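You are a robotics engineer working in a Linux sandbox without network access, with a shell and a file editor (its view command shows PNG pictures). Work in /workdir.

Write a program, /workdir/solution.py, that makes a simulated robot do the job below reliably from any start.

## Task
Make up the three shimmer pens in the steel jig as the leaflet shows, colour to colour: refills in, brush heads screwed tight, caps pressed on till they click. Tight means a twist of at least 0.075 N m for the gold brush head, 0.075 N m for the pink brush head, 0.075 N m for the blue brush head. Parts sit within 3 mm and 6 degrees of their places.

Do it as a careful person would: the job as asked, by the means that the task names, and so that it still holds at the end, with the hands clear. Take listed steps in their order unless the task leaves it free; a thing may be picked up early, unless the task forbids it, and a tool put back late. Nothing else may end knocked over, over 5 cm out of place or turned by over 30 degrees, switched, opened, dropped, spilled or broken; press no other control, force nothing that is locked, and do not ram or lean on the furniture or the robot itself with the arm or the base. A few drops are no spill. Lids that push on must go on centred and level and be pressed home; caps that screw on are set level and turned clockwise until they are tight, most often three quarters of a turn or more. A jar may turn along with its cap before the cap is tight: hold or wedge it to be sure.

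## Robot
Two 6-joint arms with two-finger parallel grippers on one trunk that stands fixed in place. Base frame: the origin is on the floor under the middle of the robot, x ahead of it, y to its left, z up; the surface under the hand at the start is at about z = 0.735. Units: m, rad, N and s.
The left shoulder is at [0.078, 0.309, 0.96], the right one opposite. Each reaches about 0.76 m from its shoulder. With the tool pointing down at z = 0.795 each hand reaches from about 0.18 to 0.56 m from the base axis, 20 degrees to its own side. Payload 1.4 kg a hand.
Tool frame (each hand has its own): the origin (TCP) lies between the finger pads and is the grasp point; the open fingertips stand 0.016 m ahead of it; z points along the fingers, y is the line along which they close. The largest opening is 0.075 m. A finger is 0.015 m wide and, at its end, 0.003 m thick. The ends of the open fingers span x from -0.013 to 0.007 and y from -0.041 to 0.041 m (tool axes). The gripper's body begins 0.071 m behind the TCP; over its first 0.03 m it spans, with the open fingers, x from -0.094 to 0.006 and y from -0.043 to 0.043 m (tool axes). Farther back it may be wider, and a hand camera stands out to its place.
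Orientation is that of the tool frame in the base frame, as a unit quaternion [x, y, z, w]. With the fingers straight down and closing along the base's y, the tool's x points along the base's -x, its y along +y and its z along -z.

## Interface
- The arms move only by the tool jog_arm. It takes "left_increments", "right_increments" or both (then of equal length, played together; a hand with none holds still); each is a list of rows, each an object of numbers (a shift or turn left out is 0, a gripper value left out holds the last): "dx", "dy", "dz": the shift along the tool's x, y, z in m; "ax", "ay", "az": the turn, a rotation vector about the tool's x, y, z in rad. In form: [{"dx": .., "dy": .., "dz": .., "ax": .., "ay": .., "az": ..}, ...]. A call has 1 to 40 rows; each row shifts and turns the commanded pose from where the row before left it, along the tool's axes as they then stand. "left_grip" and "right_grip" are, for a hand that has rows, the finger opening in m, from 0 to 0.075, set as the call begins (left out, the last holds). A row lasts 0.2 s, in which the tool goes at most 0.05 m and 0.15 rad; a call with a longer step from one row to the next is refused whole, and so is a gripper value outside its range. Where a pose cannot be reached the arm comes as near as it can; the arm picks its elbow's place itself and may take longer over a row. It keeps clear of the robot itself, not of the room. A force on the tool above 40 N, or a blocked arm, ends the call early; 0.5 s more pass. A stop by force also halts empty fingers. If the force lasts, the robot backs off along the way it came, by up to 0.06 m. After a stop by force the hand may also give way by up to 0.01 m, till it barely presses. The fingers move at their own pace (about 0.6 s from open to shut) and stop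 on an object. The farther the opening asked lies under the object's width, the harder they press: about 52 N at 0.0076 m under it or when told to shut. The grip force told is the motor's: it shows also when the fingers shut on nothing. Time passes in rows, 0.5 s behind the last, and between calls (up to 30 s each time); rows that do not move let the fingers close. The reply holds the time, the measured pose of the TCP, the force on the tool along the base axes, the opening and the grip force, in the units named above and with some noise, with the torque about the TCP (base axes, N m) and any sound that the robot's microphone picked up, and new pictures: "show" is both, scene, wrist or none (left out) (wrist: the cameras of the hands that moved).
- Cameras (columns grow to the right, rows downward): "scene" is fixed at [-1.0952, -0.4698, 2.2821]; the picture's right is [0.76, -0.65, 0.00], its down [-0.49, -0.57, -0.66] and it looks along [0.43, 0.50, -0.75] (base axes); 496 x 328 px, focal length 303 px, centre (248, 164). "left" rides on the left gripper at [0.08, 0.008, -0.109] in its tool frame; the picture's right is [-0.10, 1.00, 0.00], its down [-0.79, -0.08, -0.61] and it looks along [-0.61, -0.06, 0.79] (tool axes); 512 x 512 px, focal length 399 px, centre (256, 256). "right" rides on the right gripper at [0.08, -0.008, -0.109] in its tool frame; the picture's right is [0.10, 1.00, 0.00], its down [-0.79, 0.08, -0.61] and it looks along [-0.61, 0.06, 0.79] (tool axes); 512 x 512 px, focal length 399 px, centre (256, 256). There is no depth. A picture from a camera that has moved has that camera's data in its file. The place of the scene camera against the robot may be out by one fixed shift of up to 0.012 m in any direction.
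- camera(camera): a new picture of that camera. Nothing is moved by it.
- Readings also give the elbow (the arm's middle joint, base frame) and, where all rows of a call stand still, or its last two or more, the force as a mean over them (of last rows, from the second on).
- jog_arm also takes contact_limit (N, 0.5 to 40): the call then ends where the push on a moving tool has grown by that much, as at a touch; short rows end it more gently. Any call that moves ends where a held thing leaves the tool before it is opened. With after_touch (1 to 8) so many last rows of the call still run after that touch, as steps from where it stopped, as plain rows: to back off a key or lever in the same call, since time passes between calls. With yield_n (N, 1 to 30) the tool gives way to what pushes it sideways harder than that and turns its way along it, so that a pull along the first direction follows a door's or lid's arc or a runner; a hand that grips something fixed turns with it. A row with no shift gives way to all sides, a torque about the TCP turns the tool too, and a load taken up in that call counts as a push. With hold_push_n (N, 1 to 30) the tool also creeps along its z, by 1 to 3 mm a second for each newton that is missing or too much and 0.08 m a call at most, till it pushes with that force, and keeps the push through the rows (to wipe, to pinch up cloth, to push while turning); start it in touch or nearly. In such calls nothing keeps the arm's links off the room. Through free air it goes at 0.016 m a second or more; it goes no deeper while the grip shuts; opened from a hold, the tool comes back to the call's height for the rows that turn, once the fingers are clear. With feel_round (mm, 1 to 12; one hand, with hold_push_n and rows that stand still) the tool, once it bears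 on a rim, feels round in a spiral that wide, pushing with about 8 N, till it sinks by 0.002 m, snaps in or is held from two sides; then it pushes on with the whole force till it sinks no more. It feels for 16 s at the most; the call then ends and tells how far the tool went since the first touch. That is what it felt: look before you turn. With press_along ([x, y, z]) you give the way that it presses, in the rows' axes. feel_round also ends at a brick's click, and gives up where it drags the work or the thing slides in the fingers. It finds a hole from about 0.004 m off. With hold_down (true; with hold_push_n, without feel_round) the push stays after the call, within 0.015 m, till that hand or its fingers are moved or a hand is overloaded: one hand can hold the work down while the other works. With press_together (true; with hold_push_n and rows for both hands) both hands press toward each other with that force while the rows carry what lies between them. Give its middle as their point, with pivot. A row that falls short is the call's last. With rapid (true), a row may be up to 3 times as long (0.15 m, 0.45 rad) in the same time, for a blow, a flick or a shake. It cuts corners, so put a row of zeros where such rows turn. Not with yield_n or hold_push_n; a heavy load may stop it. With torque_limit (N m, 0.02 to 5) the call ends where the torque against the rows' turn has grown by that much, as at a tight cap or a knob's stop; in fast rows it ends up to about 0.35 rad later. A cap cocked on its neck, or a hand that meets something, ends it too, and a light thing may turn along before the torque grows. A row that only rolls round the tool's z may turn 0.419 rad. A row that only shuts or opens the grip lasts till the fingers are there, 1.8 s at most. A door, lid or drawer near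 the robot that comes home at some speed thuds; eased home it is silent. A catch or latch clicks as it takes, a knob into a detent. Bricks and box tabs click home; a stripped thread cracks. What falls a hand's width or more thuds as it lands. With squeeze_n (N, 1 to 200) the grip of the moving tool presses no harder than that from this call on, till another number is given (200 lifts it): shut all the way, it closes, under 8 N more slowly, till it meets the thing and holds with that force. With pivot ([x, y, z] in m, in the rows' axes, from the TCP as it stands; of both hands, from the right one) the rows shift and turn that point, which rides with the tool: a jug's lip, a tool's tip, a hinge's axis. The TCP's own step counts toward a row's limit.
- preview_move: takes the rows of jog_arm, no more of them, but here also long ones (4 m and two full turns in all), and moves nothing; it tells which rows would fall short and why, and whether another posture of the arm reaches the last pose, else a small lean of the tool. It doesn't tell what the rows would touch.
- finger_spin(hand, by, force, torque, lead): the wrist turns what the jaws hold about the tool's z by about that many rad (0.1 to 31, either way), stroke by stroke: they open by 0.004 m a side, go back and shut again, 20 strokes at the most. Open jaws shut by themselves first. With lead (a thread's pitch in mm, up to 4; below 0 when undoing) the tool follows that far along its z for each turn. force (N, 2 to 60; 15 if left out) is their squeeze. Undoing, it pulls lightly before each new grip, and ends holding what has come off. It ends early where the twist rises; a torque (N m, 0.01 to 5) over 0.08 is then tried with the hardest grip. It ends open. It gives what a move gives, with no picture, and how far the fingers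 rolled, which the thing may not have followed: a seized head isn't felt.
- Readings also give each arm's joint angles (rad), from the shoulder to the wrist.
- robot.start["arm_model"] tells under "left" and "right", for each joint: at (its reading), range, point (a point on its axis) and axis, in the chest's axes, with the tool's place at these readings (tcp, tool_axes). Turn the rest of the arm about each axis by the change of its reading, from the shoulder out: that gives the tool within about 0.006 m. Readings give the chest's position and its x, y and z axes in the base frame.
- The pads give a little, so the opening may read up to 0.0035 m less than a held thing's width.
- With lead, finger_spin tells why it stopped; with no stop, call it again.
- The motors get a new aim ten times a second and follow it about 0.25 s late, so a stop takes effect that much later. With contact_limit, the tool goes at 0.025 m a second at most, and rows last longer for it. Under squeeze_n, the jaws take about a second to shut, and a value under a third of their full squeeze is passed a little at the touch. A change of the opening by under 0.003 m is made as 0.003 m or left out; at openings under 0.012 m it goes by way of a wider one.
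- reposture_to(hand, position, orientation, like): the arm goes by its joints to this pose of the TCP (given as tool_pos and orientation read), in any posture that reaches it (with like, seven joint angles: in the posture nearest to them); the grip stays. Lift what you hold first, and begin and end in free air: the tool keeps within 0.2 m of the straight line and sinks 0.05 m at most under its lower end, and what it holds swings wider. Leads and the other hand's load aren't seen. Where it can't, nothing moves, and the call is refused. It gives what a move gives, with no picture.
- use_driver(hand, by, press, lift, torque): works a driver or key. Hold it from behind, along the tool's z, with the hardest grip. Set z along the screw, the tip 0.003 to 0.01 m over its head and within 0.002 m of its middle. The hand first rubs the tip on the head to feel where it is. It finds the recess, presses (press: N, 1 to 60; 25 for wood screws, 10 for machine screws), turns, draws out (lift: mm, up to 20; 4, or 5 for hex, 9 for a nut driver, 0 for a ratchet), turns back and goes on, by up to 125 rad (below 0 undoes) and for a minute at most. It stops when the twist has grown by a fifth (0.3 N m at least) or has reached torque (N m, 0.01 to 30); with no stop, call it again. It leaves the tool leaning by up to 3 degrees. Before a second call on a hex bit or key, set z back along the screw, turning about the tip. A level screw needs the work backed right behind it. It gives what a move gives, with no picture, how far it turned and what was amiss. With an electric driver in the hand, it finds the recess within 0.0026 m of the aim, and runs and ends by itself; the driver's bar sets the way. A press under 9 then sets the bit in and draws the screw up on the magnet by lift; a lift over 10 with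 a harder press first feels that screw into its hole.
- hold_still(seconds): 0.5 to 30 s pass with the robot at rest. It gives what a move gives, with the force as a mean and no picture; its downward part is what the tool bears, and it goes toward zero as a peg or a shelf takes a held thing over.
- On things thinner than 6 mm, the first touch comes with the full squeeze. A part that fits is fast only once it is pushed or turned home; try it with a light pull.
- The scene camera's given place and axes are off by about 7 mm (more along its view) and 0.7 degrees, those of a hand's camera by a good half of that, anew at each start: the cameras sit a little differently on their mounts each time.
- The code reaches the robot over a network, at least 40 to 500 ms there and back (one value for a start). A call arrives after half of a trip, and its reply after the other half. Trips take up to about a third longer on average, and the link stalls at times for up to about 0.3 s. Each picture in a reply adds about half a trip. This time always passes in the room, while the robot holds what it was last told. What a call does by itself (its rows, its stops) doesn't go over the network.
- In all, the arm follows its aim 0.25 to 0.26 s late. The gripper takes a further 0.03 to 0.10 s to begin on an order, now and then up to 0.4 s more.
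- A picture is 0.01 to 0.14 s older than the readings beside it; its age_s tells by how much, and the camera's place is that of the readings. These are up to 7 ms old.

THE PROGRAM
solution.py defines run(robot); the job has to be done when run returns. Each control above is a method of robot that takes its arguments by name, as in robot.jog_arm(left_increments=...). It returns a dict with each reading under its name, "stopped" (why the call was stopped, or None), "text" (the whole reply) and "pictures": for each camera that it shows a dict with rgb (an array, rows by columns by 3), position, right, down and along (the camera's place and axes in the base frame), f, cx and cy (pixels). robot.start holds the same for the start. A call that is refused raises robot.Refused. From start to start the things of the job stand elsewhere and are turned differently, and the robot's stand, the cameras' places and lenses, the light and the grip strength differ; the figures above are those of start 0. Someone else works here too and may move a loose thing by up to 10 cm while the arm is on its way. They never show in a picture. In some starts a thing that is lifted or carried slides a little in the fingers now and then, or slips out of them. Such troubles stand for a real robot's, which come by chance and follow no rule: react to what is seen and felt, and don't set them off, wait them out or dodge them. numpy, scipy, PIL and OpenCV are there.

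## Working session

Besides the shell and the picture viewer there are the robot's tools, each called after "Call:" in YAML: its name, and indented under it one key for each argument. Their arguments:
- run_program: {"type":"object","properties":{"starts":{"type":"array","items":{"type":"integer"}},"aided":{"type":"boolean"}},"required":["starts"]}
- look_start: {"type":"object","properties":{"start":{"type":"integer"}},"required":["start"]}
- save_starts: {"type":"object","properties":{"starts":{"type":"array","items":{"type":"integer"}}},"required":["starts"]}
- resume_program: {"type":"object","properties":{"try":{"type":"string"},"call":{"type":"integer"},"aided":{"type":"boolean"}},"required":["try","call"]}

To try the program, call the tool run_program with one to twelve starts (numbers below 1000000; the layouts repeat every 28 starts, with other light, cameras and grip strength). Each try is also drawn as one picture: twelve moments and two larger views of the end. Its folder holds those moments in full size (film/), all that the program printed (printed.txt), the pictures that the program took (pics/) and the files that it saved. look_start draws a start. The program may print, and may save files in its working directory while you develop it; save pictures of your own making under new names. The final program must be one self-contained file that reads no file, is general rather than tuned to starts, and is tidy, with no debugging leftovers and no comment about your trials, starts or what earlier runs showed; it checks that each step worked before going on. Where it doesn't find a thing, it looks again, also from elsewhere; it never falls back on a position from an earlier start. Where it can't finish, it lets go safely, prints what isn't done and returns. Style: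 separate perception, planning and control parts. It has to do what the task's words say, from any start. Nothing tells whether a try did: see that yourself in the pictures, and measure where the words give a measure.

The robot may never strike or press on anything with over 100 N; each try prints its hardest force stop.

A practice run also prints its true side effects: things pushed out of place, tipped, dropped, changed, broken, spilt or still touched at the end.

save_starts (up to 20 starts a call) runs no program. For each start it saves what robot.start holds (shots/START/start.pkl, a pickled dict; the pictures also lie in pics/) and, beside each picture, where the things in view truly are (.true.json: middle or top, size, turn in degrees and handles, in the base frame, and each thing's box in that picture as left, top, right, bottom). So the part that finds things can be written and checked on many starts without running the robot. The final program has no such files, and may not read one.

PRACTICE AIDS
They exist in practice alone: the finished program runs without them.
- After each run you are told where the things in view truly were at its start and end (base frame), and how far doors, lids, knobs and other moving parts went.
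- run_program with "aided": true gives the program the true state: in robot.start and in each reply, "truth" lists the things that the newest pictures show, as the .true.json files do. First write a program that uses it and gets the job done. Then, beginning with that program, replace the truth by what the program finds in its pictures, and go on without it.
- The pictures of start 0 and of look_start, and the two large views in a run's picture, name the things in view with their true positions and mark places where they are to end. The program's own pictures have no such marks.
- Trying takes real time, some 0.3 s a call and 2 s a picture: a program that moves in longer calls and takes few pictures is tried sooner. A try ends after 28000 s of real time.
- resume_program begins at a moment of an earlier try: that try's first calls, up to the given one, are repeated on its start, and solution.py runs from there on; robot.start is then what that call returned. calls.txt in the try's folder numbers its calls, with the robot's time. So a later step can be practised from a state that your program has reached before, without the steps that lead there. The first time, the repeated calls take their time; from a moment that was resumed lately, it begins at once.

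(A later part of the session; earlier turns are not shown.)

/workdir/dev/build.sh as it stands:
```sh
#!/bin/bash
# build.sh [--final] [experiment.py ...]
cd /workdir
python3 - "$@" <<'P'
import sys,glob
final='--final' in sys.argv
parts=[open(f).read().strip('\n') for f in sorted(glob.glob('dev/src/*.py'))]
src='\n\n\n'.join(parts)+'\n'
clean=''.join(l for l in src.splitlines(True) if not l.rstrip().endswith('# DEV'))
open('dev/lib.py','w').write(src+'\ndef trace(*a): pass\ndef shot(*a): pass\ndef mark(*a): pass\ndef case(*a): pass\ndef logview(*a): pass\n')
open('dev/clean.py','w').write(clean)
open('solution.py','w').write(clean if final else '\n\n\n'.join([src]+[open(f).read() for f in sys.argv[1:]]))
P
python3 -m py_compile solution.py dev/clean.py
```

```bash
cd /workdir && cat dev/src/07_control.py dev/src/08_bench.py
```

```text
# ======================================================================================
# Control
# ======================================================================================

class Trouble(Exception):
    """A step did not work."""


def jog_row(A, B):
    return dict(zip(("dx", "dy", "dz", "ax", "ay", "az"), map(float, to_twist(inv(A) @ B))))


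class Arm:
    """One arm, steered by its joints: each is a soft spring with friction, so its aim has to
    lead it by a lag that depends on its load and on the way it goes."""
    FRICTION = np.array([0.006, -0.002, 0.008, 0.010, 0.0106, 0.011])
    FRICTION_BY_LEVER = np.array([0.0, 0.063, 0.022, 0.066, 0.073, 0.0])
    SAG = np.array([0.0, 0.0034, -0.0054, 0.001, 0.0, 0.0])
    SAG_BY_LEVER = np.array([0.0, 0.018, -0.017, 0.052, 0.176, 0.0])
    SLIDING = np.array([0.5, 1.0, 1.0, 1.0, 1.0, 1.0])
    GAP_WEIGHT = np.array([1.0, 1.0, 0.6, 0.02, 0.02, 0.02])
    KICK = np.array([2.0, 1.5, 1.35, 1.3, 1.45, 1.25])
    KICK_SCATTER = np.array([0.002, 0.0007, 0.0008, 0.0008, 0.0005, 0.0005])

    def __init__(self, rig, side):
        start = rig.robot.start
        self.rig, self.side = rig, side
        self.chain = Chain(start["arm_model"][side], np.round(start["chest position"], 2))
        self.calibration = Calibration(self.chain)
        self.aim = self.chain.rest.copy()
        self.kick = np.zeros((3, 6))
        self.tints = []
        self.load = None
        self.read(start)
        self.mount = inv(self.chain.forward(self.q)) @ picture_pose(start["pictures"][side])

    def read(self, reply):
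        """Join the coarse joint readings and the fine tool reading."""
        q = np.array(reply[self.side + "_joint angles"])[JOINTS]
        tool = pose(reply[self.side + "_tool_pos"], Rotation.from_quat(reply[self.side + "_orientation"]).as_matrix())
        weight = np.r_[[12.0] * 3, [1.0] * 3]
        jacobian = self.chain.jacobian(q) * weight[:, None]
        self.q = q + np.linalg.solve(jacobian.T @ jacobian + np.eye(6),
                                     jacobian.T @ (pose_gap(self.chain.forward(q), tool) * weight))
        self.opening = reply[self.side + "_gripper_width"]
        self.torque = np.array(reply[self.side + "_ft_torque"])

    @property
    def tool(self):
        return self.calibration.tool(self.q, self.aim - self.q)

    @property
    def holding(self):
        return self.load is not None and self.opening > self.load.kind.radius

    def stands_as(self, view):
        """Take the tool to be where its own camera's newest view has been placed."""
        self.calibration.pin(self.q, self.aim - self.q, view.camera @ inv(self.mount))

    def sag_and_friction(self, q):
        """The lead at which the joints rest easy, and how much more makes them slide."""
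        lever = self.chain.jacobian(q, Calibration.HAND_MIDDLE)[2]
        return self.SAG + self.SAG_BY_LEVER * lever, self.FRICTION + self.FRICTION_BY_LEVER * np.abs(lever)

    def easy_aim(self, q):
        return q + self.sag_and_friction(q)[0]

    def push_lead(self, q, point, force):
        """The lead that makes a point of the tool push down so hard."""
        return -force * self.chain.jacobian(q, point)[2] / STIFFNESS

    def send(self, aims, opening=None, rests=0, **options):
        """Lead the joints' aim through a list of angles."""
        rows = []
        for last, aim in zip([self.aim] + aims, aims):
            gap = pose_gap(self.chain.forward(last), self.chain.forward(aim))
            count = int(max(np.linalg.norm(gap[:3]) / 0.035, np.linalg.norm(gap[3:]) / 0.11,
                            np.abs(aim - last).max() / 0.11)) + 1
            poses = [self.chain.forward(q) for q in np.linspace(last, aim, count + 1)]
            rows += [jog_row(A, B) for A, B in zip(poses, poses[1:])]
        rows += [{"dx": 0.0}] * rests
        if opening is not None:
            options[self.side + "_grip"] = float(opening)
        for first in range(0, len(rows), 40):
            stopped = self.rig.call("jog_arm", **{self.side + "_increments": rows[first:first + 40]}, **options)
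            if stopped:
                self.take_aim()
                raise Trouble(f"the {self.side} arm was {stopped}")
        self.aim = ([self.aim] + aims)[-1].copy()
        if self.load and not self.holding:
            raise Trouble(f"the {self.load} left the fingers")

    def take_aim(self):
        """Set the aim outright to where the arm stands; rows alone let it drift."""
        aim = np.clip(self.easy_aim(self.q), *self.chain.limits.T)
        tool = self.chain.forward(aim)
        if not self.rig.call("reposture_to", hand=self.side, position=tool[:3, 3].tolist(),
                             orientation=Rotation.from_matrix(tool[:3, :3]).as_quat().tolist(),
                             like=np.insert(aim, 2, 0.0).tolist()):
            self.aim = aim

    def relax(self):
        self.send([self.easy_aim(self.q)])

    def drive(self, path, opening=None, point=None, force=0.0):
        """Run through joint readings in one go, a point of the tool pushing down so hard."""
        def aim_at(q, way):
            sag, friction = self.sag_and_friction(q)
            return q + sag + way * friction * self.SLIDING + (self.push_lead(q, point, force) if force else 0.0)

        self.kick *= 0.5
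        ways = np.clip(np.diff([self.q] + path, axis=0) / 0.004, -1, 1)
        self.send([aim_at(self.q, ways[0])] + [aim_at(q, way) for q, way in zip(path, ways)], opening)

    def follow(self, path, opening=None):
        self.drive(path, opening)
        self.relax()

    def slide(self, tool, step=0.006):
        """Take the tool straight to a pose, so far in each row."""
        path = line(self, self.tool, tool, step)
        if path is None:
            raise Trouble(f"the {self.side} arm cannot go straight there")
        self.follow(path)

    def grip(self, opening, squeeze=20.0):
        self.send([], opening, rests=3, squeeze_n=float(squeeze))

    def nudge(self, gap, point, within):
        """Close a small gap at a point of the tool. A steady lead would make a joint stick and
        then jump, so each gets a short kick, whose strength is learnt from what the last ones did."""
        effect = self.chain.jacobian(self.q, point) * self.GAP_WEIGHT[:, None]
        step = fewest_turns(effect, gap * self.GAP_WEIGHT, self.KICK_SCATTER, within / 2)
        sag, friction = self.sag_and_friction(self.q)
        way, before, joints = np.sign(step).astype(int), self.q, np.arange(6)
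        strength = self.KICK * friction + self.kick[way, joints] + 2.0 * np.minimum(np.abs(step), 0.012)
        self.send([before + sag + way * strength, before + sag])
        short = way * (step - (self.q - before))
        self.kick[way, joints] += np.clip(1.3 * short, -0.3 * friction, 0.2 * friction)

    def settle(self, tool, point=(0, 0, 0), within=0.001, tries=6):
        """Bring a point of the tool to its place, as far as the readings tell: by slides while they help, then by nudges."""
        before_slide = np.inf
        for _ in range(tries):
            gap = pose_gap(self.tool @ pose(point), tool @ pose(point))
            miss = np.linalg.norm(gap * self.GAP_WEIGHT)
            if miss < within:
                break
            if 0.005 < miss < 0.8 * before_slide:
                before_slide = miss
                self.slide(tool, 0.003)
            else:
                self.nudge(gap, point, within)

    def dipping(self, point, depth):
        """The shift of a point of the tool that sinks so deep by the shoulder alone."""
        way = self.chain.jacobian(self.q, point)[:3, 1]
        return way * depth / -way[2]

    def dip(self, point, depth):
        """Lower a point of the tool by the shoulder alone: the other joints stick, so its way is known."""
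        turn = np.eye(6)[1] * depth / -self.chain.jacobian(self.q, point)[2, 1]
        sag, friction = self.sag_and_friction(self.q)
        start = self.q + sag + np.sign(turn) * friction
        self.send([start + turn * share for share in (0.2, 0.6, 1.0, 1.2)])
        self.relax()


class Rig:
    """The robot with both arms, their cameras and its microphone."""

    def __init__(self, robot):
        self.robot = robot
        self.arms = [Arm(self, "left"), Arm(self, "right")]
        self.left, self.right = self.arms
        self.clicks = 0

    def other(self, arm):
        return self.right if arm is self.left else self.left

    def call(self, name, **arguments):
        """Make a move; gives why it was refused or stopped, or None."""
        try:
            reply = getattr(self.robot, name)(**arguments)
        except self.robot.Refused as refusal:
            trace('REFUSED', name, refusal)  # DEV
            return f"refused: {refusal}"
        self.reply = reply  # DEV
        for arm in self.arms:
            arm.read(reply)
        self.clicks += any(sound in str(reply.get("heard")) for sound in ("snap", "click"))
        return reply["stopped"]

    def picture(self, arm):
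        return self.robot.camera(camera=arm.side)["pictures"][arm.side]

    def look(self, arm):
        """A new view from a hand. Where it shows the grid, the arm's model learns from it."""
        view = View(self.picture(arm), arm.tool @ arm.mount)
        tint = np.median(arm.tints, axis=0) if arm.tints else np.ones(3)
        view.rgb /= tint
        found = locate_on_grid(view)
        if found:
            camera, doubt, colour = found
            seen = arm.calibration.learn(arm.q, arm.aim - arm.q, camera @ inv(arm.mount), doubt)
            if seen is not None:
                view.camera, view.doubt = seen @ arm.mount, doubt
                if len(arm.tints) < 7:
                    arm.tints.append(tint * colour / MAT_RGB)
                    view.rgb *= tint / np.median(arm.tints, axis=0)
        view.hands = [solid for each in self.arms for solid in hand_solids(each.tool, each.opening)]
        logview(view, arm)  # DEV
        return view
# ======================================================================================
# Keeping track of the desk
# ======================================================================================

SHOWN = 0.52
SIBLINGS = {BARREL: (BARREL, REFILL), REFILL: (BARREL, REFILL), HEAD: (HEAD, CAP), CAP: (HEAD, CAP)}


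class PenMoved(Trouble):
    """The jig, or the pen in it, is not where it was."""


class Bench:
    """What is known of the desk, and the looking and moving that keeps it up to date."""
    # Views of one arm's half of the desk: ahead of and beside the jig, the turn and the slope.
    SWEEP = ((0.1, 0.17, 0.6, 50), (-0.1, 0.17, -0.6, 72), (0.02, 0.23, 0.0, 55),
             (-0.12, 0.36, -0.4, 72), (0.1, 0.35, -0.6, 50))
    # Views of the desk's middle: so far to the arm's own side, the turn and the slope.
    MIDDLE = ((0.13, 0.0, 60), (0.06, 0.3, 53), (0.0, -0.3, 47), (-0.04, 0.3, 42),
              (0.2, 0.3, 55), (-0.1, 0.0, 40), (0.08, -0.4, 62), (0.0, 0.0, 55))

    def __init__(self, rig):
        self.rig = rig
        self.mat = Mat(np.array([0.2, -1.0]), np.array([0.76, 1.0]))
        self.jig = None
        self.parts = {}
        self.last_seen = {}
        self.pens = {}
        self.joined = set()
        self.racks = [(box((0.25, 0.8), (-0.8, 0.8), (0.7, 0.85)), np.eye(4))]

    def things(self, *skip):
        return [part for part in [*self.parts.values(), *self.pens.values()] if part not in skip]

    def solids(self):
        leaflet = (BACKDROP, pose((self.mat.high[0] + 0.012, 0, MAT_Z)))
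        return self.racks + [leaflet] + (self.jig.solids() if self.jig else [])

    def space(self, *skip, others=(), give=0.0):
        return Space(self.mat, self.things(*skip), self.solids() + [(TRUNK, np.eye(4))], others, give)

    def blockers(self, *skip):
        return self.solids() + [solid for part in self.things(*skip) for solid in part.solids()]

    def nearest_arms(self, place):
        return sorted(self.rig.arms, key=lambda arm: np.linalg.norm(place - arm.chain.points[0]))

    def pen_point(self, colour, height):
        """The point so high over a socket's floor, along the pen if there is one."""
        pen = self.pens.get(colour)
        return apply(pen.pose if pen else self.jig.socket(colour), height * Z)

    def near_pen(self, colour, place):
        return np.linalg.norm((place - self.pen_point(colour, 0.05))[:2]) < 0.025

    def sits(self, part):
        """Whether a part is on its pen or in its socket, as far down as it goes by its own weight."""
        fitting = FITTINGS[part.kind]
        miss = part.at(0) - self.pen_point(part.colour, fitting.rest)
        return (part.axis[2] > np.cos(7 * DEG) and np.linalg.norm(miss[:2]) < 0.003
                and fitting.home - fitting.rest - 0.004 < miss[2] < 0.0028)

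    def forget(self, part):
        """Keep no more of a part than where to begin looking for it."""
        self.parts.pop((part.kind, part.colour), None)
        self.last_seen[part.kind, part.colour] = part.middle

    def join(self, kind, colour):
        """Count a part as one with its pen from now on."""
        part = self.parts.pop((kind, colour))
        self.pens[colour] = Part(FITTINGS[kind].pen, colour, self.pens.get(colour, part).pose)
        self.joined.add((kind, colour))

    # ---- moving about ----

    def travel(self, arm, q, opening=None):
        other = self.rig.other(arm)
        space = self.space(others=[(other, other.q, other.opening)])
        stops = None if q is None else route(arm, arm.q, q, space, max(arm.opening, opening or 0), arm.load)
        if stops is None:
            raise Trouble(f"there is no clear way for the {arm.side} arm")
        arm.follow(stops, opening)
        arm.take_aim()

    def park(self, arm):
        q = np.r_[0.1 * np.sign(arm.chain.points[0, 1]), 0.1, 1.6, 1.2, arm.chain.rest[4], 0.0]
        if np.abs(arm.q - q).max() > 0.1:
            self.travel(arm, q)

    def look_at(self, arm, point, turn=0.0, slope=55 * DEG, distance=0.32, hiding=()):
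        """A view of a point, turned so far from the arm's own bearing: a list of one or none."""
        other = self.rig.other(arm)
        bearing = azimuth(point - arm.chain.points[0]) + turn
        balls = np.array([np.r_[point + rise * Z, 0.012] for rise in (-0.006, 0.006)])
        q = plan_view(arm, balls, self.space(others=[(other, other.q, other.opening)]), about(bearing), slope, distance, hiding)
        if q is None:
            return []
        self.travel(arm, q, OPEN)
        return [self.rig.look(arm)]

    def look_closely(self, point, slope, distance):
        """Two views of a point from well apart, by the nearer arm."""
        arm = self.nearest_arms(point)[0]
        self.park(self.rig.other(arm))
        hiding = self.jig.solids() + [solid for colour, pen in self.pens.items() if not self.near_pen(colour, point)
                                      for solid in pen.solids()]
        slope += 30 * DEG * ramp(np.linalg.norm((point - arm.chain.points[0])[:2]), 0.3, 0.15)
        return [view for turn in (0.55, -0.55) for view in self.look_at(arm, point, turn, slope, distance, hiding)]

    def watch(self, arm, tools):
        """Bring the other hand's camera to where it sees, across this hand's own view, how its load
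        meets the pen; the first of the tool poses that it will pass has the load at the mouth."""
        eye, load, pen = self.rig.other(arm), arm.load.moved(tools[0]), self.pens.get(arm.load.colour)
        readings = [q for q in map(arm.calibration.joints, tools) if q is not None] + [arm.q]
        space = self.space(others=[(arm, q, STYLES[load.kind].opening) for q in readings])
        balls = np.vstack([part.balls() for part in (load, pen) if part])
        balls = balls[np.abs(balls[:, 2] - load.at(0)[2]) < 0.04]
        hiding = hand_solids(tools[0], arm.opening) + [solid for part in self.things(pen) for solid in part.solids()]
        self.travel(eye, plan_view(eye, balls, space, across(azimuth(tools[0][:3, 1]) - np.pi / 2), 30 * DEG, 0.22, hiding), OPEN)

    # ---- finding things ----

    def learn_mount(self, arm):
        """Find how the camera sits on the hand, from the fingers that it sees."""
        side = np.sign(arm.chain.points[0, 1])
        for y, slope in ((0.15, 60), (0.05, 50), (0.25, 68)):
            self.travel(arm, plan_view(arm, np.array([(0.52, y * side, MAT_Z, 0.0)]), self.space(), about(-0.3 * side), slope * DEG, 0.33))
            shots = []
            for opening in (0.035, OPEN):
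                arm.grip(opening)
                shots.append((self.rig.picture(arm), arm.opening))
            mount, support = fit_mount(shots, arm.mount)
            trace('mount', arm.side, support)  # DEV
            if support > 0.6:
                arm.mount = mount
                return
        raise Trouble(f"the {arm.side} camera does not show its fingers clearly")

    def look_for_jig(self, arm):
        """The jig as one arm's camera finds it, and the views taken for that."""
        side, views = np.sign(arm.chain.points[0, 1]), []
        for count, (y, turn, slope) in enumerate(self.MIDDLE, 1):
            views += [view for view in self.look_at(arm, np.array([0.52, y * side, MAT_Z]), turn * side, slope * DEG) if view.on_grid]
            jig = find_jig(views) if count >= 4 and len(views) >= 2 else None
            if jig:
                return jig, views
        raise Trouble("the jig is not to be seen")

    def sweep(self, arm):
        side, centre = np.sign(arm.chain.points[0, 1]), self.jig.pose[:3, 3]
        return [view for x, y, turn, slope in self.SWEEP
                for view in self.look_at(arm, centre + (x, y * side, -JIG_HEIGHT), turn * side, slope * DEG)]

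    def note(self, views, kinds, colour, around=None):
        """Look for the loose ones among these parts in some views, and record what is found."""
        kinds = [kind for kind in kinds if (kind, colour) not in self.joined]
        known = [part for part in self.things() if part.colour == colour and part.kind not in kinds]
        props = self.jig.solids() + self.racks if around else []
        found = find_parts(views, kinds, colour, self.mat, known, self.jig.solids(), around, props) if views else []
        for other in list(self.parts.values()):
            if any(overlap(part, other) for part in found):
                self.forget(other)
        self.parts.update({(part.kind, colour): part for part in found})
        return {part.kind: part for part in found}

    def survey(self):
        """Calibrate both arms on one and the same grid, and find the jig, the mat and the parts."""
        halves = []
        for arm in self.rig.arms:
            self.learn_mount(arm)
            jig, views = self.look_for_jig(arm)
            if halves:
                cells = np.round((self.jig.pose - jig.pose)[:3, 3] / GRID_PITCH) * GRID_PITCH
                arm.calibration.move_world(cells)
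                for view in views:
                    view.move(cells)
                trace('jig', cells, (self.jig.pose - jig.pose)[:3, 3] * 1e3)  # DEV
            else:
                self.jig = jig
            halves.append(views + self.sweep(arm))
            self.park(arm)
        self.mat = find_mat(halves[0] + halves[1])
        for kinds, order in (((BARREL, REFILL), halves), ((HEAD, CAP), halves[::-1])):
            for colour, views in itertools.product(COLOURS, order):
                missing = [kind for kind in kinds if (kind, colour) not in self.parts]
                if missing:
                    self.note(views, missing, colour)
        self.racks = [rack for kind in RACKS for rack in racks_under([part for part in self.things() if part.kind is kind])]
        case('survey', halves[0] + halves[1], None, self)  # DEV

    def find(self, kind, colour, place):
        """Look for a part closely where it should be and where its like is, then all over the desk."""
        others = [part.middle for (other, hue), part in self.parts.items()
                  if hue == colour and other is not kind and other in SIBLINGS[kind]]
        for spot in itertools.chain([] if place is None else [place], others, self.glimpses(kind, colour, place)):
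            spot = np.r_[spot[:2], min(spot[2], MAT_Z + 0.04)]
            views = self.look_closely(spot, 55 * DEG, 0.23)
            case('find', views, Part(kind, colour, pose(spot)), self)  # DEV
            part = self.note(views, SIBLINGS[kind], colour, (spot, max(0.04, 0.8 * kind.length))).get(kind)
            for v in views: shot(v, 'find', [part] if part else [], spot)  # DEV
            if part:
                return part
            self.parts.pop((kind, colour), None)
        raise Trouble(f"the {colour} {kind.name} is not to be seen")

    def glimpses(self, kind, colour, place):
        """View the desk bit by bit, outward from a place, and give each spot where a part seems to be."""
        middle = self.jig.pose[:3, 3]
        unseen = np.array(list(itertools.product(np.arange(0.2, self.mat.high[0], 0.03),
                                                 middle[1] + np.arange(-0.54, 0.55, 0.03), [MAT_Z + 0.012])))
        unseen = unseen[distance_to(self.solids(), unseen) > 0.005]
        unseen = unseen[np.argsort(np.linalg.norm(unseen - (middle if place is None else place), axis=1))]
        while len(unseen):
            spot = unseen[np.linalg.norm(unseen - unseen[0], axis=1) < 0.1].mean(axis=0)
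            views = self.look_closely(spot, 58 * DEG, 0.32)
            case('scan', views, Part(kind, colour, pose(spot)), self)  # DEV
            part = self.note(views, SIBLINGS[kind], colour, (spot, 0.25)).get(kind)
            trace('scan', spot * 1e3, len(unseen), [v.on_grid for v in views], part and part.middle * 1e3)  # DEV
            if part:
                yield part.middle
            left = np.linalg.norm(unseen - unseen[0], axis=1) > 0.05
            for view in views:
                left &= ~plainly_shown(view, unseen, self.jig.solids())
            unseen = unseen[left]

    def find_jig_again(self, arm):
        """See where the jig stands now; its pens have gone with it."""
        jig = self.look_for_jig(arm)[0]
        by = jig.socket(COLOURS[0]) @ inv(self.jig.socket(COLOURS[0]))
        for pen in self.pens.values():
            pen.pose = by @ pen.pose
        self.jig = jig

    # ---- looking at the pens ----

    def follow_pen(self, colour, views, hiding):
        """Follow a pen as it rocks in its socket, and shift each view sideways till it has the pen's
        top in its place."""
        pen = self.pens.get(colour)
        hiding = [solid for solid in self.blockers(pen) + hiding if pen or solid[0] is not JIG_BLOCK]
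        thing, top = (pen, pen.kind.length * Z) if pen else (self.jig, self.jig.sockets[colour] * Y)
        if pen:
            pen.pose = pose(pen.at(0), self.jig.pose[:3, :3])

        def fit_in(some, shifts, tilt, height):
            turns = np.diag([tilt, tilt, 0.03] if pen else [0.001, 0.001, tilt / 10]) ** 2
            spread = block_diag(shifts, turns)
            if pen is None:
                return fit_jig(self.jig, some, spread, hiding)
            return fit_part(pen, some, spread, hiding, (12, 7, 4, 2.5, 2), pen.at(height))

        sure = [view for view in views if view.doubt < 0.0004]
        fit = fit_in(sure, np.diag([0.0005, 0.0005, 0.0002]) ** 2, 0.015, 0.01)
        self.note_ = ['%.2f' % fit.support]  # DEV
        if fit.support > SHOWN:
            thing.pose = fit.pose
        supports = []
        for view in views:
            sight = unit(apply(thing.pose, top) - view.eye)
            level = unit(np.cross(sight, Z))
            ways = np.array([level, 0.45 * np.cross(sight, level), 0.1 * sight]) * (0.001 if view in sure else 0.003)
            fit = fit_in([view], ways.T @ ways, 0.015, top[2])
            self.note_.append('%.2f/%d d%.2f' % (fit.support, fit.count, view.doubt * 1e3) + str(apply(thing.pose, top) * 1e3 - apply(fit.pose, top) * 1e3))  # DEV
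            if fit.asked >= 20:
                supports.append(fit.support)
            if fit.asked >= 20 and fit.support > SHOWN:
                view.move(apply(thing.pose, top) - apply(fit.pose, top))
        if min(supports, default=1) < SHOWN:
            for v in views: shot(v, 'pen?', [pen] if pen else [], self.pen_point(colour, 0.05))  # DEV
            raise PenMoved(f"the place of the {colour} pen is not as it was")

    def see_on_pen(self, kind, colour, views):
        """A part as the views show it on its pen or in its socket, seated or not; or None."""
        base = self.pens[colour].pose if colour in self.pens else self.jig.socket(colour)
        part = Part(kind, colour, base @ pose(FITTINGS[kind].rest * Z))
        self.forget(part)
        if not views:
            return None
        case('rest', views, part, self)  # DEV
        self.follow_pen(colour, views, part.solids() if kind is not REFILL else [])
        part.pose = shifted(part.pose, self.pen_point(colour, FITTINGS[kind].rest) - part.at(0))
        blockers, reaches = self.blockers(), (9, 5, 2.5, 2)
        fit = fit_part(part, views, free_spread(part, 0.0006, 0.003, 0.02, 0.03), blockers, reaches)
        if fit.support < 0.75:
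            perched = find_perched(views, part)
            other = fit_part(perched, views, free_spread(perched, 0.002, 0.003, 0.06), blockers, reaches)
            trace(' perched %.2f' % other.support, other.count, 'plain %.2f' % fit.support, fit.count)  # DEV
            fit = fit.unless(other) if other.support > fit.support + 0.1 else fit
        part.pose = fit.pose
        trace(' rest', self.note_, '%.2f' % fit.support, fit.count, (part.at(0) - self.pen_point(colour, FITTINGS[kind].rest)) * 1e3, part.axis)  # DEV
        for v in views: shot(v, 'rest', [part], part.at(0.7 * kind.length))  # DEV
        if fit.support < 0.55 or fit.count < 12:
            return None
        self.parts[kind, colour] = part
        return part
```

```bash
cd /workdir && cat dev/src/09_job.py; cat dev/x0.py; cat dev/sum.sh
```

```text
# ======================================================================================
# The job
# ======================================================================================

class Job:
    """The leaflet's steps, each checked and tried again if need be."""
    TRIES = 5
    SCREW_SQUEEZE, TIGHT_TWIST, MOST_STROKES = 16.0, 0.11, 30
    PRESS_FORCES = (5, 9, 12, 14, 16, 18, 20, 22)

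    def __init__(self, rig):
        self.rig, self.bench = rig, Bench(rig)
        self.troubles, self.clicked = {}, set()

    def run(self):
        bench = self.bench
        bench.survey()
        mark(self, 'survey')  # DEV
        self.steps()

    def steps(self):
        bench, before = self.bench, None
        for kind in FITTINGS:
            supply = np.mean([part.middle for part in bench.things() if part.kind is kind] or [np.zeros(3)], axis=0)
            farthest_first = sorted(COLOURS, key=lambda colour: -np.linalg.norm(bench.jig.socket(colour)[:3, 3] - supply))
            for colour in 2 * farthest_first:
                if (kind, colour) not in bench.joined and (before is None or (before, colour) in bench.joined):
                    self.fit(kind, colour)
                    mark(self, f'{kind.name[-4:].strip()}_{colour}')  # DEV
            before = kind

    def fit(self, kind, colour):
        """Join one part to its pen, taking up from wherever a failed try left it."""
        for attempt in range(self.TRIES):
            try:
                arm = self.holder() or self.fetch(kind, colour, in_doubt=attempt > 0)
                if arm is not None:
                    self.seat(arm)
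                if kind is HEAD:
                    self.screw(colour)
                if kind is CAP:
                    self.press(colour)
                self.bench.join(kind, colour)
                return
            except Trouble as trouble:
                trace('TROUBLE', kind.name, colour, trouble)  # DEV
                self.troubles[kind, colour] = str(trouble)
                self.recover(trouble, keep=None if attempt % 2 else (kind, colour))
        self.put_away()

    def holder(self):
        return next((arm for arm in self.rig.arms if arm.holding), None)

    # ---- taking and laying down ----

    def locate(self, kind, colour, in_doubt):
        """Where a part is now: on its pen, or wherever else it has got to."""
        bench = self.bench
        part = bench.parts.get((kind, colour))
        place = part.middle if part else bench.last_seen.get((kind, colour))
        if place is not None and bench.near_pen(colour, place):
            rest = bench.pen_point(colour, FITTINGS[kind].rest + 0.7 * kind.length)
            found = bench.see_on_pen(kind, colour, bench.look_closely(rest, 35 * DEG, 0.22))
            return found or bench.find(kind, colour, np.r_[place[:2], MAT_Z])
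        return part if part and part.upright and not in_doubt else bench.find(kind, colour, place)

    def planner(self, arm, part, spare=ROOMY, give=0.003):
        bench = self.bench
        pen_space = bench.space(part, bench.pens.get(part.colour))
        space = pen_space if part.upright and bench.near_pen(part.colour, part.middle) else bench.space(part, give=give)
        return Fetching(arm, part, bench.jig.socket(part.colour), space, pen_space, spare)

    def fetch(self, kind, colour, in_doubt):
        """Get a part into one of the hands, in a grip that can seat it.

        Gives that arm, or None if the part turns out to sit on its pen already.
        """
        for _ in range(4):
            part = self.locate(kind, colour, in_doubt)
            if self.bench.sits(part):
                return None
            arm, target, hold, laying = self.plan_fetch(part)
            trace('direct' if laying is None else 'relay', target, arm.side, target.middle * 1e3, target.axis, 'cost %.2f lean %.0f open %.3f' % (hold.cost, hold.lean / DEG, hold.opening), '' if laying is None else hold.load.moved(laying).middle * 1e3)  # DEV
            self.take(arm, target, hold)
            if laying is None:
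                return arm
            self.lay(arm, laying, hold.opening)
            in_doubt = True
        raise Trouble(f"the {colour} {kind.name} will not lie so that it can be taken")

    def plan_fetch(self, part):
        """The arm, the part to take first, the hold, and the tool pose to lay it down if it has to be.

        A part that is hemmed in is taken with fingers barely open, or has a neighbour moved away.
        """
        bench = self.bench
        beside = [other for other in bench.parts.values()
                  if other is not part and not other.upright and np.linalg.norm(other.middle - part.middle) < 0.08]
        beside.sort(key=lambda other: np.linalg.norm(other.middle - part.middle))
        for target, spare, give in ([(part, ROOMY, 0.003), (part, TIGHT, 0.003)] + [(other, TIGHT, 0.003) for other in beside]
                                    + [(target, TIGHT, 0.009) for target in [part] + beside]):
            planners = [self.planner(arm, target, spare, give) for arm in bench.nearest_arms(target.middle)]
            for planner in planners if target is part else []:
                hold = planner.direct(part)[1]
                if hold:
                    return planner.arm, part, hold, None
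            for planner in planners:
                plan = planner.relay()
                if plan:
                    return planner.arm, target, *plan
        raise Trouble(f"no hand can take the {part} where it is")

    def take(self, arm, part, hold):
        bench = self.bench
        bench.park(self.rig.other(arm))
        bench.travel(arm, reach(arm, hold.tool @ pose(-APPROACH * Z), 0.0), hold.opening)
        views = [self.rig.look(arm)]
        case('take', views, part, bench)  # DEV
        fit = fit_part(part, views, resting_spread(part, 0.003, 0.05), bench.blockers(part), (12, 7, 4, 2.5, 2))
        seen = Part(part.kind, part.colour, fit.pose)
        trace(' pre', views[0].on_grid, 'support %.2f presence %.2f' % (fit.support, presence(views, seen)), pose_gap(part.pose, fit.pose) * 1e3)  # DEV
        shot(views[0], 'pre', [seen], part.middle)  # DEV
        if (fit.support + presence(views, seen) < 0.9 or np.linalg.norm(seen.middle - part.middle) > 0.008
                or part.kind is CAP and band_evidence(views, seen) < -0.2):
            bench.forget(part)
            raise Trouble(f"the {part} is no longer where it was")
        tool = fit.pose @ inv(part.pose) @ hold.tool
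        tool = tool if part.upright else pose(tool[:3, 3], hold.tool[:3, :3])
        arm.slide(shifted(tool, 0.002 * Z), 0.005)
        trace(' slid', pose_gap(arm.tool, tool) * 1e3)  # DEV
        arm.settle(tool, within=0.001 if part.upright else 0.0015, tries=10)
        trace(' settled', pose_gap(arm.tool, tool) * 1e3)  # DEV
        bench.forget(part)
        if np.linalg.norm(pose_gap(arm.tool, tool)[:3]) > 0.01:
            arm.slide(arm.tool @ pose(-APPROACH * Z))
            raise Trouble(f"the fingers did not get round the {part}")
        arm.grip(0.0)
        trace(' width', arm.opening)  # DEV
        widest = 2 * BARREL.radius + 0.0008 if part.kind is BARREL and part.upright else hold.opening - 0.004
        if not 1.4 * part.kind.radius < arm.opening < widest:
            arm.grip(hold.opening)
            raise Trouble(f"the fingers did not close squarely on the {part}")
        arm.load = Part(part.kind, part.colour, hold.load.pose)
        self.lift(arm, hold.lift)

    def lift(self, arm, rise):
        """Raise a load so far, or clear of its pen if it is there."""
        load = arm.load.moved(arm.tool)
        if load.upright and self.bench.near_pen(load.colour, load.at(0)):
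            rise = (self.bench.pen_point(load.colour, FITTINGS[load.kind].mouths[0][0] + OVERHEAD) - load.at(0))[2]
        if rise > 0.003:
            arm.slide(shifted(arm.tool, rise * Z), 0.004)

    def let_go(self, arm, opening):
        """Open the fingers and draw them back."""
        part, arm.load = arm.load.moved(arm.tool), None
        self.bench.parts[part.kind, part.colour] = part
        arm.grip(opening)
        arm.slide(arm.tool @ pose(-APPROACH * Z))

    def lay(self, arm, tool, opening):
        self.bench.travel(arm, reach(arm, shifted(tool, 0.025 * Z), 0.0))
        arm.slide(shifted(tool, 0.003 * Z), 0.004)
        arm.settle(tool)
        self.let_go(arm, opening)

    def put_away(self):
        """Lay whatever a hand still holds on the mat."""
        arm = self.holder()
        if arm is not None:
            self.bench.park(self.rig.other(arm))
            opening = min(OPEN, arm.opening + 0.018)
            tool = self.planner(arm, arm.load.moved(arm.tool)).laying(arm.load, opening, anyhow=True)
            if tool is None:
                raise Trouble(f"there is no room to lay the {arm.load} down")
            self.lay(arm, tool, opening)

    # ---- bringing a part to its pen ----

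    def sight(self, arm, search=False, sunk=False):
        """See with both cameras where a held part and its pen are; gives the part."""
        bench, views = self.bench, [self.rig.look(arm), self.rig.look(self.rig.other(arm))]
        part = arm.load.moved(arm.tool)
        case('search' if search else 'sight', views, part, bench)  # DEV
        bench.follow_pen(part.colour, views, part.solids())
        arm.stands_as(views[0])
        part = arm.load.moved(arm.tool)
        fit = fit_in_hand(part, views, arm.tool, arm.opening, bench.blockers(), sunk)
        if search or fit.support < (0.55 if sunk else 0.7):
            slid = find_in_hand(views, part, arm.tool)
            fit = fit.unless(fit_in_hand(slid, views, arm.tool, arm.opening, bench.blockers()))
        trace('  sight pen', bench.note_, 'part %.2f' % fit.support, fit.count, pose_gap(part.pose, fit.pose) * 1e3)  # DEV
        part.pose = fit.pose
        if search or fit.support < 0.7: [shot(v, 'sight', [part] + [p for p in [bench.pens.get(part.colour)] if p], part.at(0.005)) for v in views]  # DEV
        if fit.support < 0.55:
            raise Trouble(f"the {part} is not to be made out in the fingers")
        arm.load = part.moved(inv(arm.tool))
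        return part

    def tool_at(self, arm, axes, height):
        """The tool pose that has its load so high over the socket's floor."""
        return pose(self.bench.pen_point(arm.load.colour, height), axes) @ inv(arm.load.pose)

    def load_height(self, arm):
        return (arm.load.moved(arm.tool).at(0) - self.bench.pen_point(arm.load.colour, 0.0))[2]

    def present(self, arm):
        """Carry a held part over its pen, with the other camera watching; gives the axes to seat it in."""
        bench, load = self.bench, arm.load
        fitting, pen = FITTINGS[load.kind], bench.pens.get(load.colour)
        top = fitting.mouths[0][0]
        for attempt in range(3):
            cost, axes = plan_placing(arm, bench.space(pen), arm.load, bench.jig.socket(load.colour))
            if cost == np.inf:
                self.put_away()
                raise Trouble(f"the {load} cannot be seated as it is held")
            over = self.tool_at(arm, axes, top + OVERHEAD)
            if attempt and np.linalg.norm(pose_gap(arm.tool, over)[3:]) < 0.2:
                break
            bench.park(self.rig.other(arm))
            bench.travel(arm, reach(arm, over, 0.0))
            bench.watch(arm, [self.tool_at(arm, axes, fitting.mouths[-1][0]),
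                              self.tool_at(arm, axes, release_height(arm.load) - 0.008) @ pose(-0.02 * Z)])
            self.sight(arm, search=True)
        return axes

    def seat(self, arm):
        """Lead a held part into its socket or onto its pen, and let it go there."""
        bench, load, fitting = self.bench, arm.load, FITTINGS[arm.load.kind]
        axes, clicks = self.present(arm), self.rig.clicks
        for mouth, tolerance in fitting.mouths:
            self.enter(arm, axes, mouth, tolerance)
        release = release_height(arm.load)
        for _ in range(3):
            trace('  lowered, over release by %.1f' % ((self.load_height(arm) - release) * 1e3))  # DEV
            if self.load_height(arm) < release:
                break
            arm.slide(self.tool_at(arm, axes, release - 0.008), 0.002)
        if self.load_height(arm) > (release + fitting.mouths[-1][0]) / 2:
            raise Trouble(f"the {load} will not go down")
        if load.kind is CAP and self.rig.clicks > clicks:
            self.clicked.add(load.colour)
        self.let_go(arm, STYLES[load.kind].opening)
        part = bench.see_on_pen(load.kind, load.colour, [self.rig.look(arm), self.rig.look(self.rig.other(arm))])
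        if part is None or not bench.sits(part):
            raise Trouble(f"the {load} does not sit in its place")

    def line_up(self, arm, axes, mouth, tolerance, aside):
        """Bring a held part just over a mouth, so that a dip will take it in."""
        def goal(height):
            point = self.bench.pen_point(arm.load.colour, mouth) + aside
            return pose(point - arm.dipping(arm.load.at(0), np.clip(height, 0.002, 0.0045)), axes)

        hover = goal(0.0035) @ inv(arm.load.pose)
        arm.slide(hover, 0.002)
        arm.settle(hover, arm.load.at(0), max(tolerance, 0.0008))
        for _ in range(12):
            part = self.sight(arm)
            wanted = goal(self.load_height(arm) - mouth)
            gap = pose_gap(part.pose, wanted)
            gap[3:] *= ramp(np.abs(gap[3:]), 0.015, 0.05)
            trace('   gap', gap * 1e3, 'height %.1f' % ((self.load_height(arm) - mouth) * 1e3))  # DEV
            if np.linalg.norm(gap[:2]) < tolerance and abs(gap[2]) < 0.0015 and np.abs(gap[3:]).max() < 0.07:
                return
            if np.linalg.norm(gap[:3]) > 0.0025:
                arm.settle(wanted @ inv(arm.load.pose), arm.load.at(0), 0.0008)
            else:
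                arm.nudge(gap, arm.load.at(0), 0.8 * tolerance)

    def enter(self, arm, axes, mouth, tolerance):
        """Dip a held part into or over a mouth, trying a little to each side if it bears on the rim."""
        ahead = unit(arm.tool[:3, 2] * (1, 1, 0))
        for forward, left in ((0, 0), (0, 0), (1, 0), (-1, 0), (0, 0), (0, 1), (0, -1)):
            self.line_up(arm, axes, mouth, tolerance, 0.0004 * (forward * ahead + left * np.cross(Z, ahead)))
            for more in (0.0, 0.001, 0.004):
                height = self.load_height(arm) - mouth
                if height > -0.003:
                    arm.dip(arm.load.at(0), height + 0.004 + more)
            miss = self.sight(arm, sunk=arm.load.kind in (BARREL, REFILL)).at(0) - self.bench.pen_point(arm.load.colour, mouth)
            trace('   dipped', miss * 1e3)  # DEV
            if miss[2] < -0.0025 and np.linalg.norm(miss[:2]) < tolerance + 0.003:
                return
            trace('   MISSED')  # DEV
            arm.slide(shifted(arm.tool, (0.004 - min(miss[2], 0)) * Z), 0.002)
        raise Trouble(f"the {arm.load} does not find its way in")

    # ---- screwing and pressing ----

    def come_round(self, part, height, plan):
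        """Bring open fingers round a part that sits on its pen; gives the arm, its way and the point between them."""
        bench = self.bench
        space = bench.space(part, bench.pens[part.colour])
        cost, way, arm = min(((*plan(arm, space, part.at(height)), arm) for arm in self.rig.arms), key=lambda option: option[0])
        if way is None:
            raise Trouble(f"no hand can work on the {part}")
        trace(' work', arm.side, 'lean %.0f sweep %.0f' % (way.lean / DEG, (way.first - way.last) / DEG))  # DEV
        bench.park(self.rig.other(arm))
        bench.travel(arm, reach(arm, way.tool(part.at(height)) @ pose(-APPROACH * Z), 0.0), way.OPENING)
        point = self.height_on_pen(arm, part, height)[0]
        arm.slide(way.tool(point), 0.005)
        return arm, way, point

    def height_on_pen(self, arm, part, height):
        """Look at a part on its pen; gives a point so high on it, and its own height over the socket's floor."""
        bench, views = self.bench, [self.rig.look(arm)]
        pen = bench.pens[part.colour]
        own = (part.at(0) - pen.at(0))[2]
        case("onpen", views, part, bench)  # DEV
        bench.follow_pen(part.colour, views, part.solids())
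        part.pose = pen.pose @ pose(own * Z)
        fit = fit_part(part, views, free_spread(part, 0.0005, 0.003, 0.01), bench.blockers(part), (12, 7, 4, 2.5, 2))
        part.pose = fit.pose
        trace(' on pen', views[0].on_grid, bench.note_, '%.2f' % fit.support, 'height %.1f' % ((part.at(0) - pen.at(0))[2] * 1e3))  # DEV
        shot(views[0], 'on pen', [part, pen], part.at(0.01))  # DEV
        if fit.support < 0.5:
            raise Trouble(f"the {part} is no longer on its pen")
        return part.at(height), (part.at(0) - pen.at(0))[2]

    def close_round(self, arm, way, point, part, squeeze):
        arm.settle(way.tool(point), way.DEPTH * Z)
        arm.grip(0.0, squeeze)
        if abs(arm.opening - 2 * part.kind.radius) > 0.004:
            raise Trouble(f"the fingers did not close round the {part}")

    def stroke(self, arm, way, point, force):
        """Turn the hand clockwise about a pen; gives the mean torque against it."""
        torques, count = [], int((way.first - way.last) / (9 * DEG)) + 1
        for shares in np.linspace(0, 1, 3 * count + 1)[1:].reshape(3, count):
            arm.drive(self.arc(arm, way, point, shares), point=way.DEPTH * Z, force=force)
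            torques.append(arm.torque[2])
        arm.relax()
        return np.mean(torques)

    @staticmethod
    def arc(arm, way, point, shares):
        path = [reach(arm, way.tool(point, share), 0.0) for share in shares]
        if any(q is None for q in path):
            raise Trouble(f"the {arm.side} arm cannot turn about the pen")
        return path

    def screw(self, colour):
        """Turn a head stroke by stroke till the fingers slip on it with well over the twist that is asked."""
        head, fitting = self.bench.parts[HEAD, colour], FITTINGS[HEAD]
        arm, way, point = self.come_round(head, 0.012, plan_strokes)
        idle, tight, turned = self.stroke(arm, way, point, 0.0), 0, 0.0
        for _ in range(self.MOST_STROKES):
            arm.follow(self.arc(arm, way, point, np.linspace(1, 0, 16)[1:]))
            arm.take_aim()
            self.close_round(arm, way, point, head, self.SCREW_SQUEEZE + max(0.0, turned - 15))
            twist = self.stroke(arm, way, point, 2.0) - idle
            arm.grip(way.OPENING)
            tight, turned = (tight + 1) * (twist > self.TIGHT_TWIST), turned + way.first - way.last
            trace('  stroke idle %.2f twist %.2f turned %.0f' % (idle, twist, turned / DEG))  # DEV
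            if tight == 2:
                break
        arm.slide(arm.tool @ pose(-APPROACH * Z))
        head.pose = shifted(head.pose, self.bench.pen_point(colour, fitting.home + 0.001) - head.at(0))
        if self.height_on_pen(arm, head, 0.0)[1] > fitting.home + 0.002 or tight < 2:
            raise Trouble(f"the {head} is not screwed down tight")

    def press(self, colour):
        """Push a cap down, harder and harder, till it is heard to click."""
        cap = self.bench.parts[CAP, colour]
        arm, way, point = self.come_round(cap, 0.028, plan_press)
        self.close_round(arm, way, point, cap, 30.0)
        q, before = arm.q, self.rig.clicks
        for force in self.PRESS_FORCES:
            arm.send([arm.easy_aim(q) + arm.push_lead(q, way.DEPTH * Z, force)], rests=2)
            if self.rig.clicks > before or colour in self.clicked and force > 15:
                self.clicked.add(colour)
                break
        trace('  pressed', force, self.rig.reply[arm.side + '_ft_force'], self.rig.clicks)  # DEV
        arm.relax()
        arm.grip(way.OPENING)
        arm.slide(arm.tool @ pose(-APPROACH * Z))
        if self.height_on_pen(arm, cap, 0.0)[1] > FITTINGS[CAP].home + 0.0025 or colour not in self.clicked:
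            raise Trouble(f"the {cap} did not click")

    # ---- when something has gone wrong ----

    def draw_back(self, arm):
        """Get a hand away from what it was at: a load straight up, empty fingers open and backward."""
        if arm.holding:
            self.lift(arm, MAT_Z + 0.03 - arm.load.moved(arm.tool).bottom)
            return
        if arm.load:
            self.bench.forget(arm.load.moved(arm.tool))
            arm.load = None
        if arm.opening < 0.03:
            arm.grip(0.035)
        if self.bench.space().hand_gap(arm.tool, arm.opening) < 0.012:
            arm.slide(arm.tool @ pose(-APPROACH * Z))

    def recover(self, trouble, keep):
        """Get ready for another try; a held part is laid down unless it is the one to keep."""
        try:
            for arm in self.rig.arms:
                self.draw_back(arm)
            holder = self.holder()
            if isinstance(trouble, PenMoved):
                free = self.rig.other(holder) if holder else self.rig.left
                self.bench.park(self.rig.other(free))
                self.bench.find_jig_again(free)
            if holder and (holder.load.kind, holder.load.colour) != keep:
                self.put_away()
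        except Trouble as more:
            print(f"While backing off: {more}.")

    def finish(self):
        """Let go safely, take the hands clear, and say what is not done."""
        actions = [functools.partial(self.draw_back, arm) for arm in self.rig.arms] + [self.put_away]
        for action in actions + [functools.partial(self.bench.park, arm) for arm in 2 * self.rig.arms]:
            try:
                action()
            except Trouble as trouble:
                print(f"While clearing up: {trouble}.")
        undone = [(kind, colour) for colour in COLOURS for kind in FITTINGS if (kind, colour) not in self.bench.joined]
        for kind, colour in undone:
            print(f"Not done: the {colour} {kind.name} ({self.troubles.get((kind, colour), 'not reached')}).")
        if not undone:
            print("All three pens are made up: refills in, heads tight, caps clicked.")


def run(robot):
    job = Job(Rig(robot))
    try:
        job.run()
    except Trouble as trouble:
        print(f"Cannot go on: {trouble}.")
    finally:
        job.finish()
import pickle, time, traceback, sys, types
np.set_printoptions(precision=2,suppress=True,linewidth=190)
KINDS={k.name:k for k in (BARREL,REFILL,HEAD,CAP)}; KINDS.update({'pen'+k.name:f.pen for k,f in FITTINGS.items()})
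ROBOT=[None]; T0=time.time(); LOGF=open('trace.txt','w',buffering=1)
class Counted:
    def __init__(s,robot,n=0): s._r=robot; s.n=n; s.start=robot.start; s.Refused=robot.Refused; s.truth={}; s.t=0; ROBOT[0]=s
    def __getattr__(s,name):
        f=getattr(s._r,name)
        def g(**k):
            s.n+=1; r=f(**k); s.t=r.get('time_s',s.t)
            if r.get('heard') or r.get('stopped'): trace('!!',name,r.get('heard'),r.get('stopped'))
            odd=[l for l in r.get('text','').split('\n') if l.strip() and not l.startswith(('time_s','left_','right_','chest ','left joints allow','right joints allow','heard'))]
            if odd and name!='camera': trace('!!',name,odd)
            if r.get('truth'): s.truth={t['name']:t for t in r['truth']} if isinstance(r['truth'],list) else r['truth']
            return r
        return g
def trace(*a): print('%4d %4.0f'%(ROBOT[0].n,ROBOT[0].t),*a,file=LOGF)
def _reg():
    m=types.ModuleType(Bench.__module__); m.__dict__.update(globals()); sys.modules[Bench.__module__]=m
class _P(pickle.Pickler):
    def persistent_id(s,o):
        if isinstance(o,Kind): return ('kind',[n for n,k in KINDS.items() if k is o][0])
        if isinstance(o,Counted): return ('robot',)
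def mark(job,name):
    _reg(); reply=job.rig.reply; job.rig.reply=None
    _P(open(f'state_{name}.pkl','wb')).dump((job,ROBOT[0].n)); job.rig.reply=reply
    trace('CHECKPOINT',name,'wall %.0f cpu %.0f'%(time.time()-T0,time.process_time()))
def undump(robot,path):
    _reg(); c=Counted(robot)
    class U(pickle.Unpickler):
        def persistent_load(s,p): return KINDS[p[1]] if p[0]=='kind' else c
    job,c.n=U(open(path,'rb')).load(); job.rig.reply=robot.start
    return job
SN=[0]
def shot(view,name,parts=(),centre=None):
    scale=1.0 if centre is None else float(np.clip(np.linalg.norm(view.eye-centre)/0.1,1,3)); size=400
    im=cv2.resize(np.clip(view.rgb[...,::-1],0,255).astype('u1'),None,fx=scale,fy=scale,interpolation=cv2.INTER_CUBIC)
    for part in parts:
        for p,w in part.solids():
            cv2.polylines(im,[cv2.convexHull(((view.project(apply(w,p.points))*scale-0.5)*8).astype('i4'))],True,(0,0,255),1,cv2.LINE_AA,3)
    im=cv2.resize(im,(size,size)) if centre is None else cv2.getRectSubPix(im,(size,size),tuple(map(float,view.project(np.asarray(centre))*scale)))
    if (view.camera[:3,1]@Z)>0: im=im[::-1,::-1].copy()
    SN[0]+=1; cv2.putText(im,'%s @%d'%(name,ROBOT[0].n),(4,36),0,0.6,(0,255,255),2); cv2.imwrite('snap%04d_%03d.jpg'%(ROBOT[0].n,SN[0]),im)
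CASES=open('cases.pkl','wb')
def logview(view,arm):
    view.meta=dict(call=ROBOT[0].n,side=arm.side,tint=np.median(arm.tints,axis=0) if arm.tints else np.ones(3),hands=[(a.tool,a.opening) for a in arm.rig.arms],camera0=view.camera.copy(),q=arm.q.copy(),mount=arm.mount)
def _pt(p): return p and ([n for n,k in KINDS.items() if k is p.kind][0],p.colour,p.pose.copy())
def case(tag,views,part,bench):
    pickle.dump(dict(tag=tag,call=ROBOT[0].n,views=[dict(v.meta,camera=v.camera.copy(),doubt=v.doubt) for v in views],part=_pt(part),parts=[_pt(p) for p in bench.parts.values()],pens=[_pt(p) for p in bench.pens.values()],
        jig=(bench.jig.pose.copy(),bench.jig.sockets),racks=[p.points for p,w in bench.racks],mat=(bench.mat.low,bench.mat.high),joined=[(k.name,c) for k,c in bench.joined]),CASES); CASES.flush()
_run=run
def run(robot):
    try: _run(Counted(robot))
    except BaseException: trace('CRASH',traceback.format_exc()); raise
    finally: trace('END wall %.0f cpu %.0f'%(time.time()-T0,time.process_time()))
#!/bin/bash
# sum.sh run-number : troubles per start
for d in $(ls -d /workdir/runs/$1_start* | sort -t t -k3 -n); do echo "== $(basename $d) $(grep END $d/trace.txt) missed $(grep -c MISSED $d/trace.txt) relays $(grep -c ' relay' $d/trace.txt)"; grep -E "TROUBLE|!!|REFUSED|CRASH" $d/trace.txt | grep -v "snap None" | awk '{n=$1; $1="";$2=""; if ($0!=last) {if (c>1) printf " x%d",c; if (last!="") printf "\n"; printf "   %s%s",n,substr($0,1,150); c=1; last=$0} else c++} END {if (c>1) printf " x%d",c; if (last!="") printf "\n"}' | sed 's/TROUBLE //'; done
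```

```bash
cd /workdir && dev/build.sh dev/x0.py
```

```text
(no output)
```

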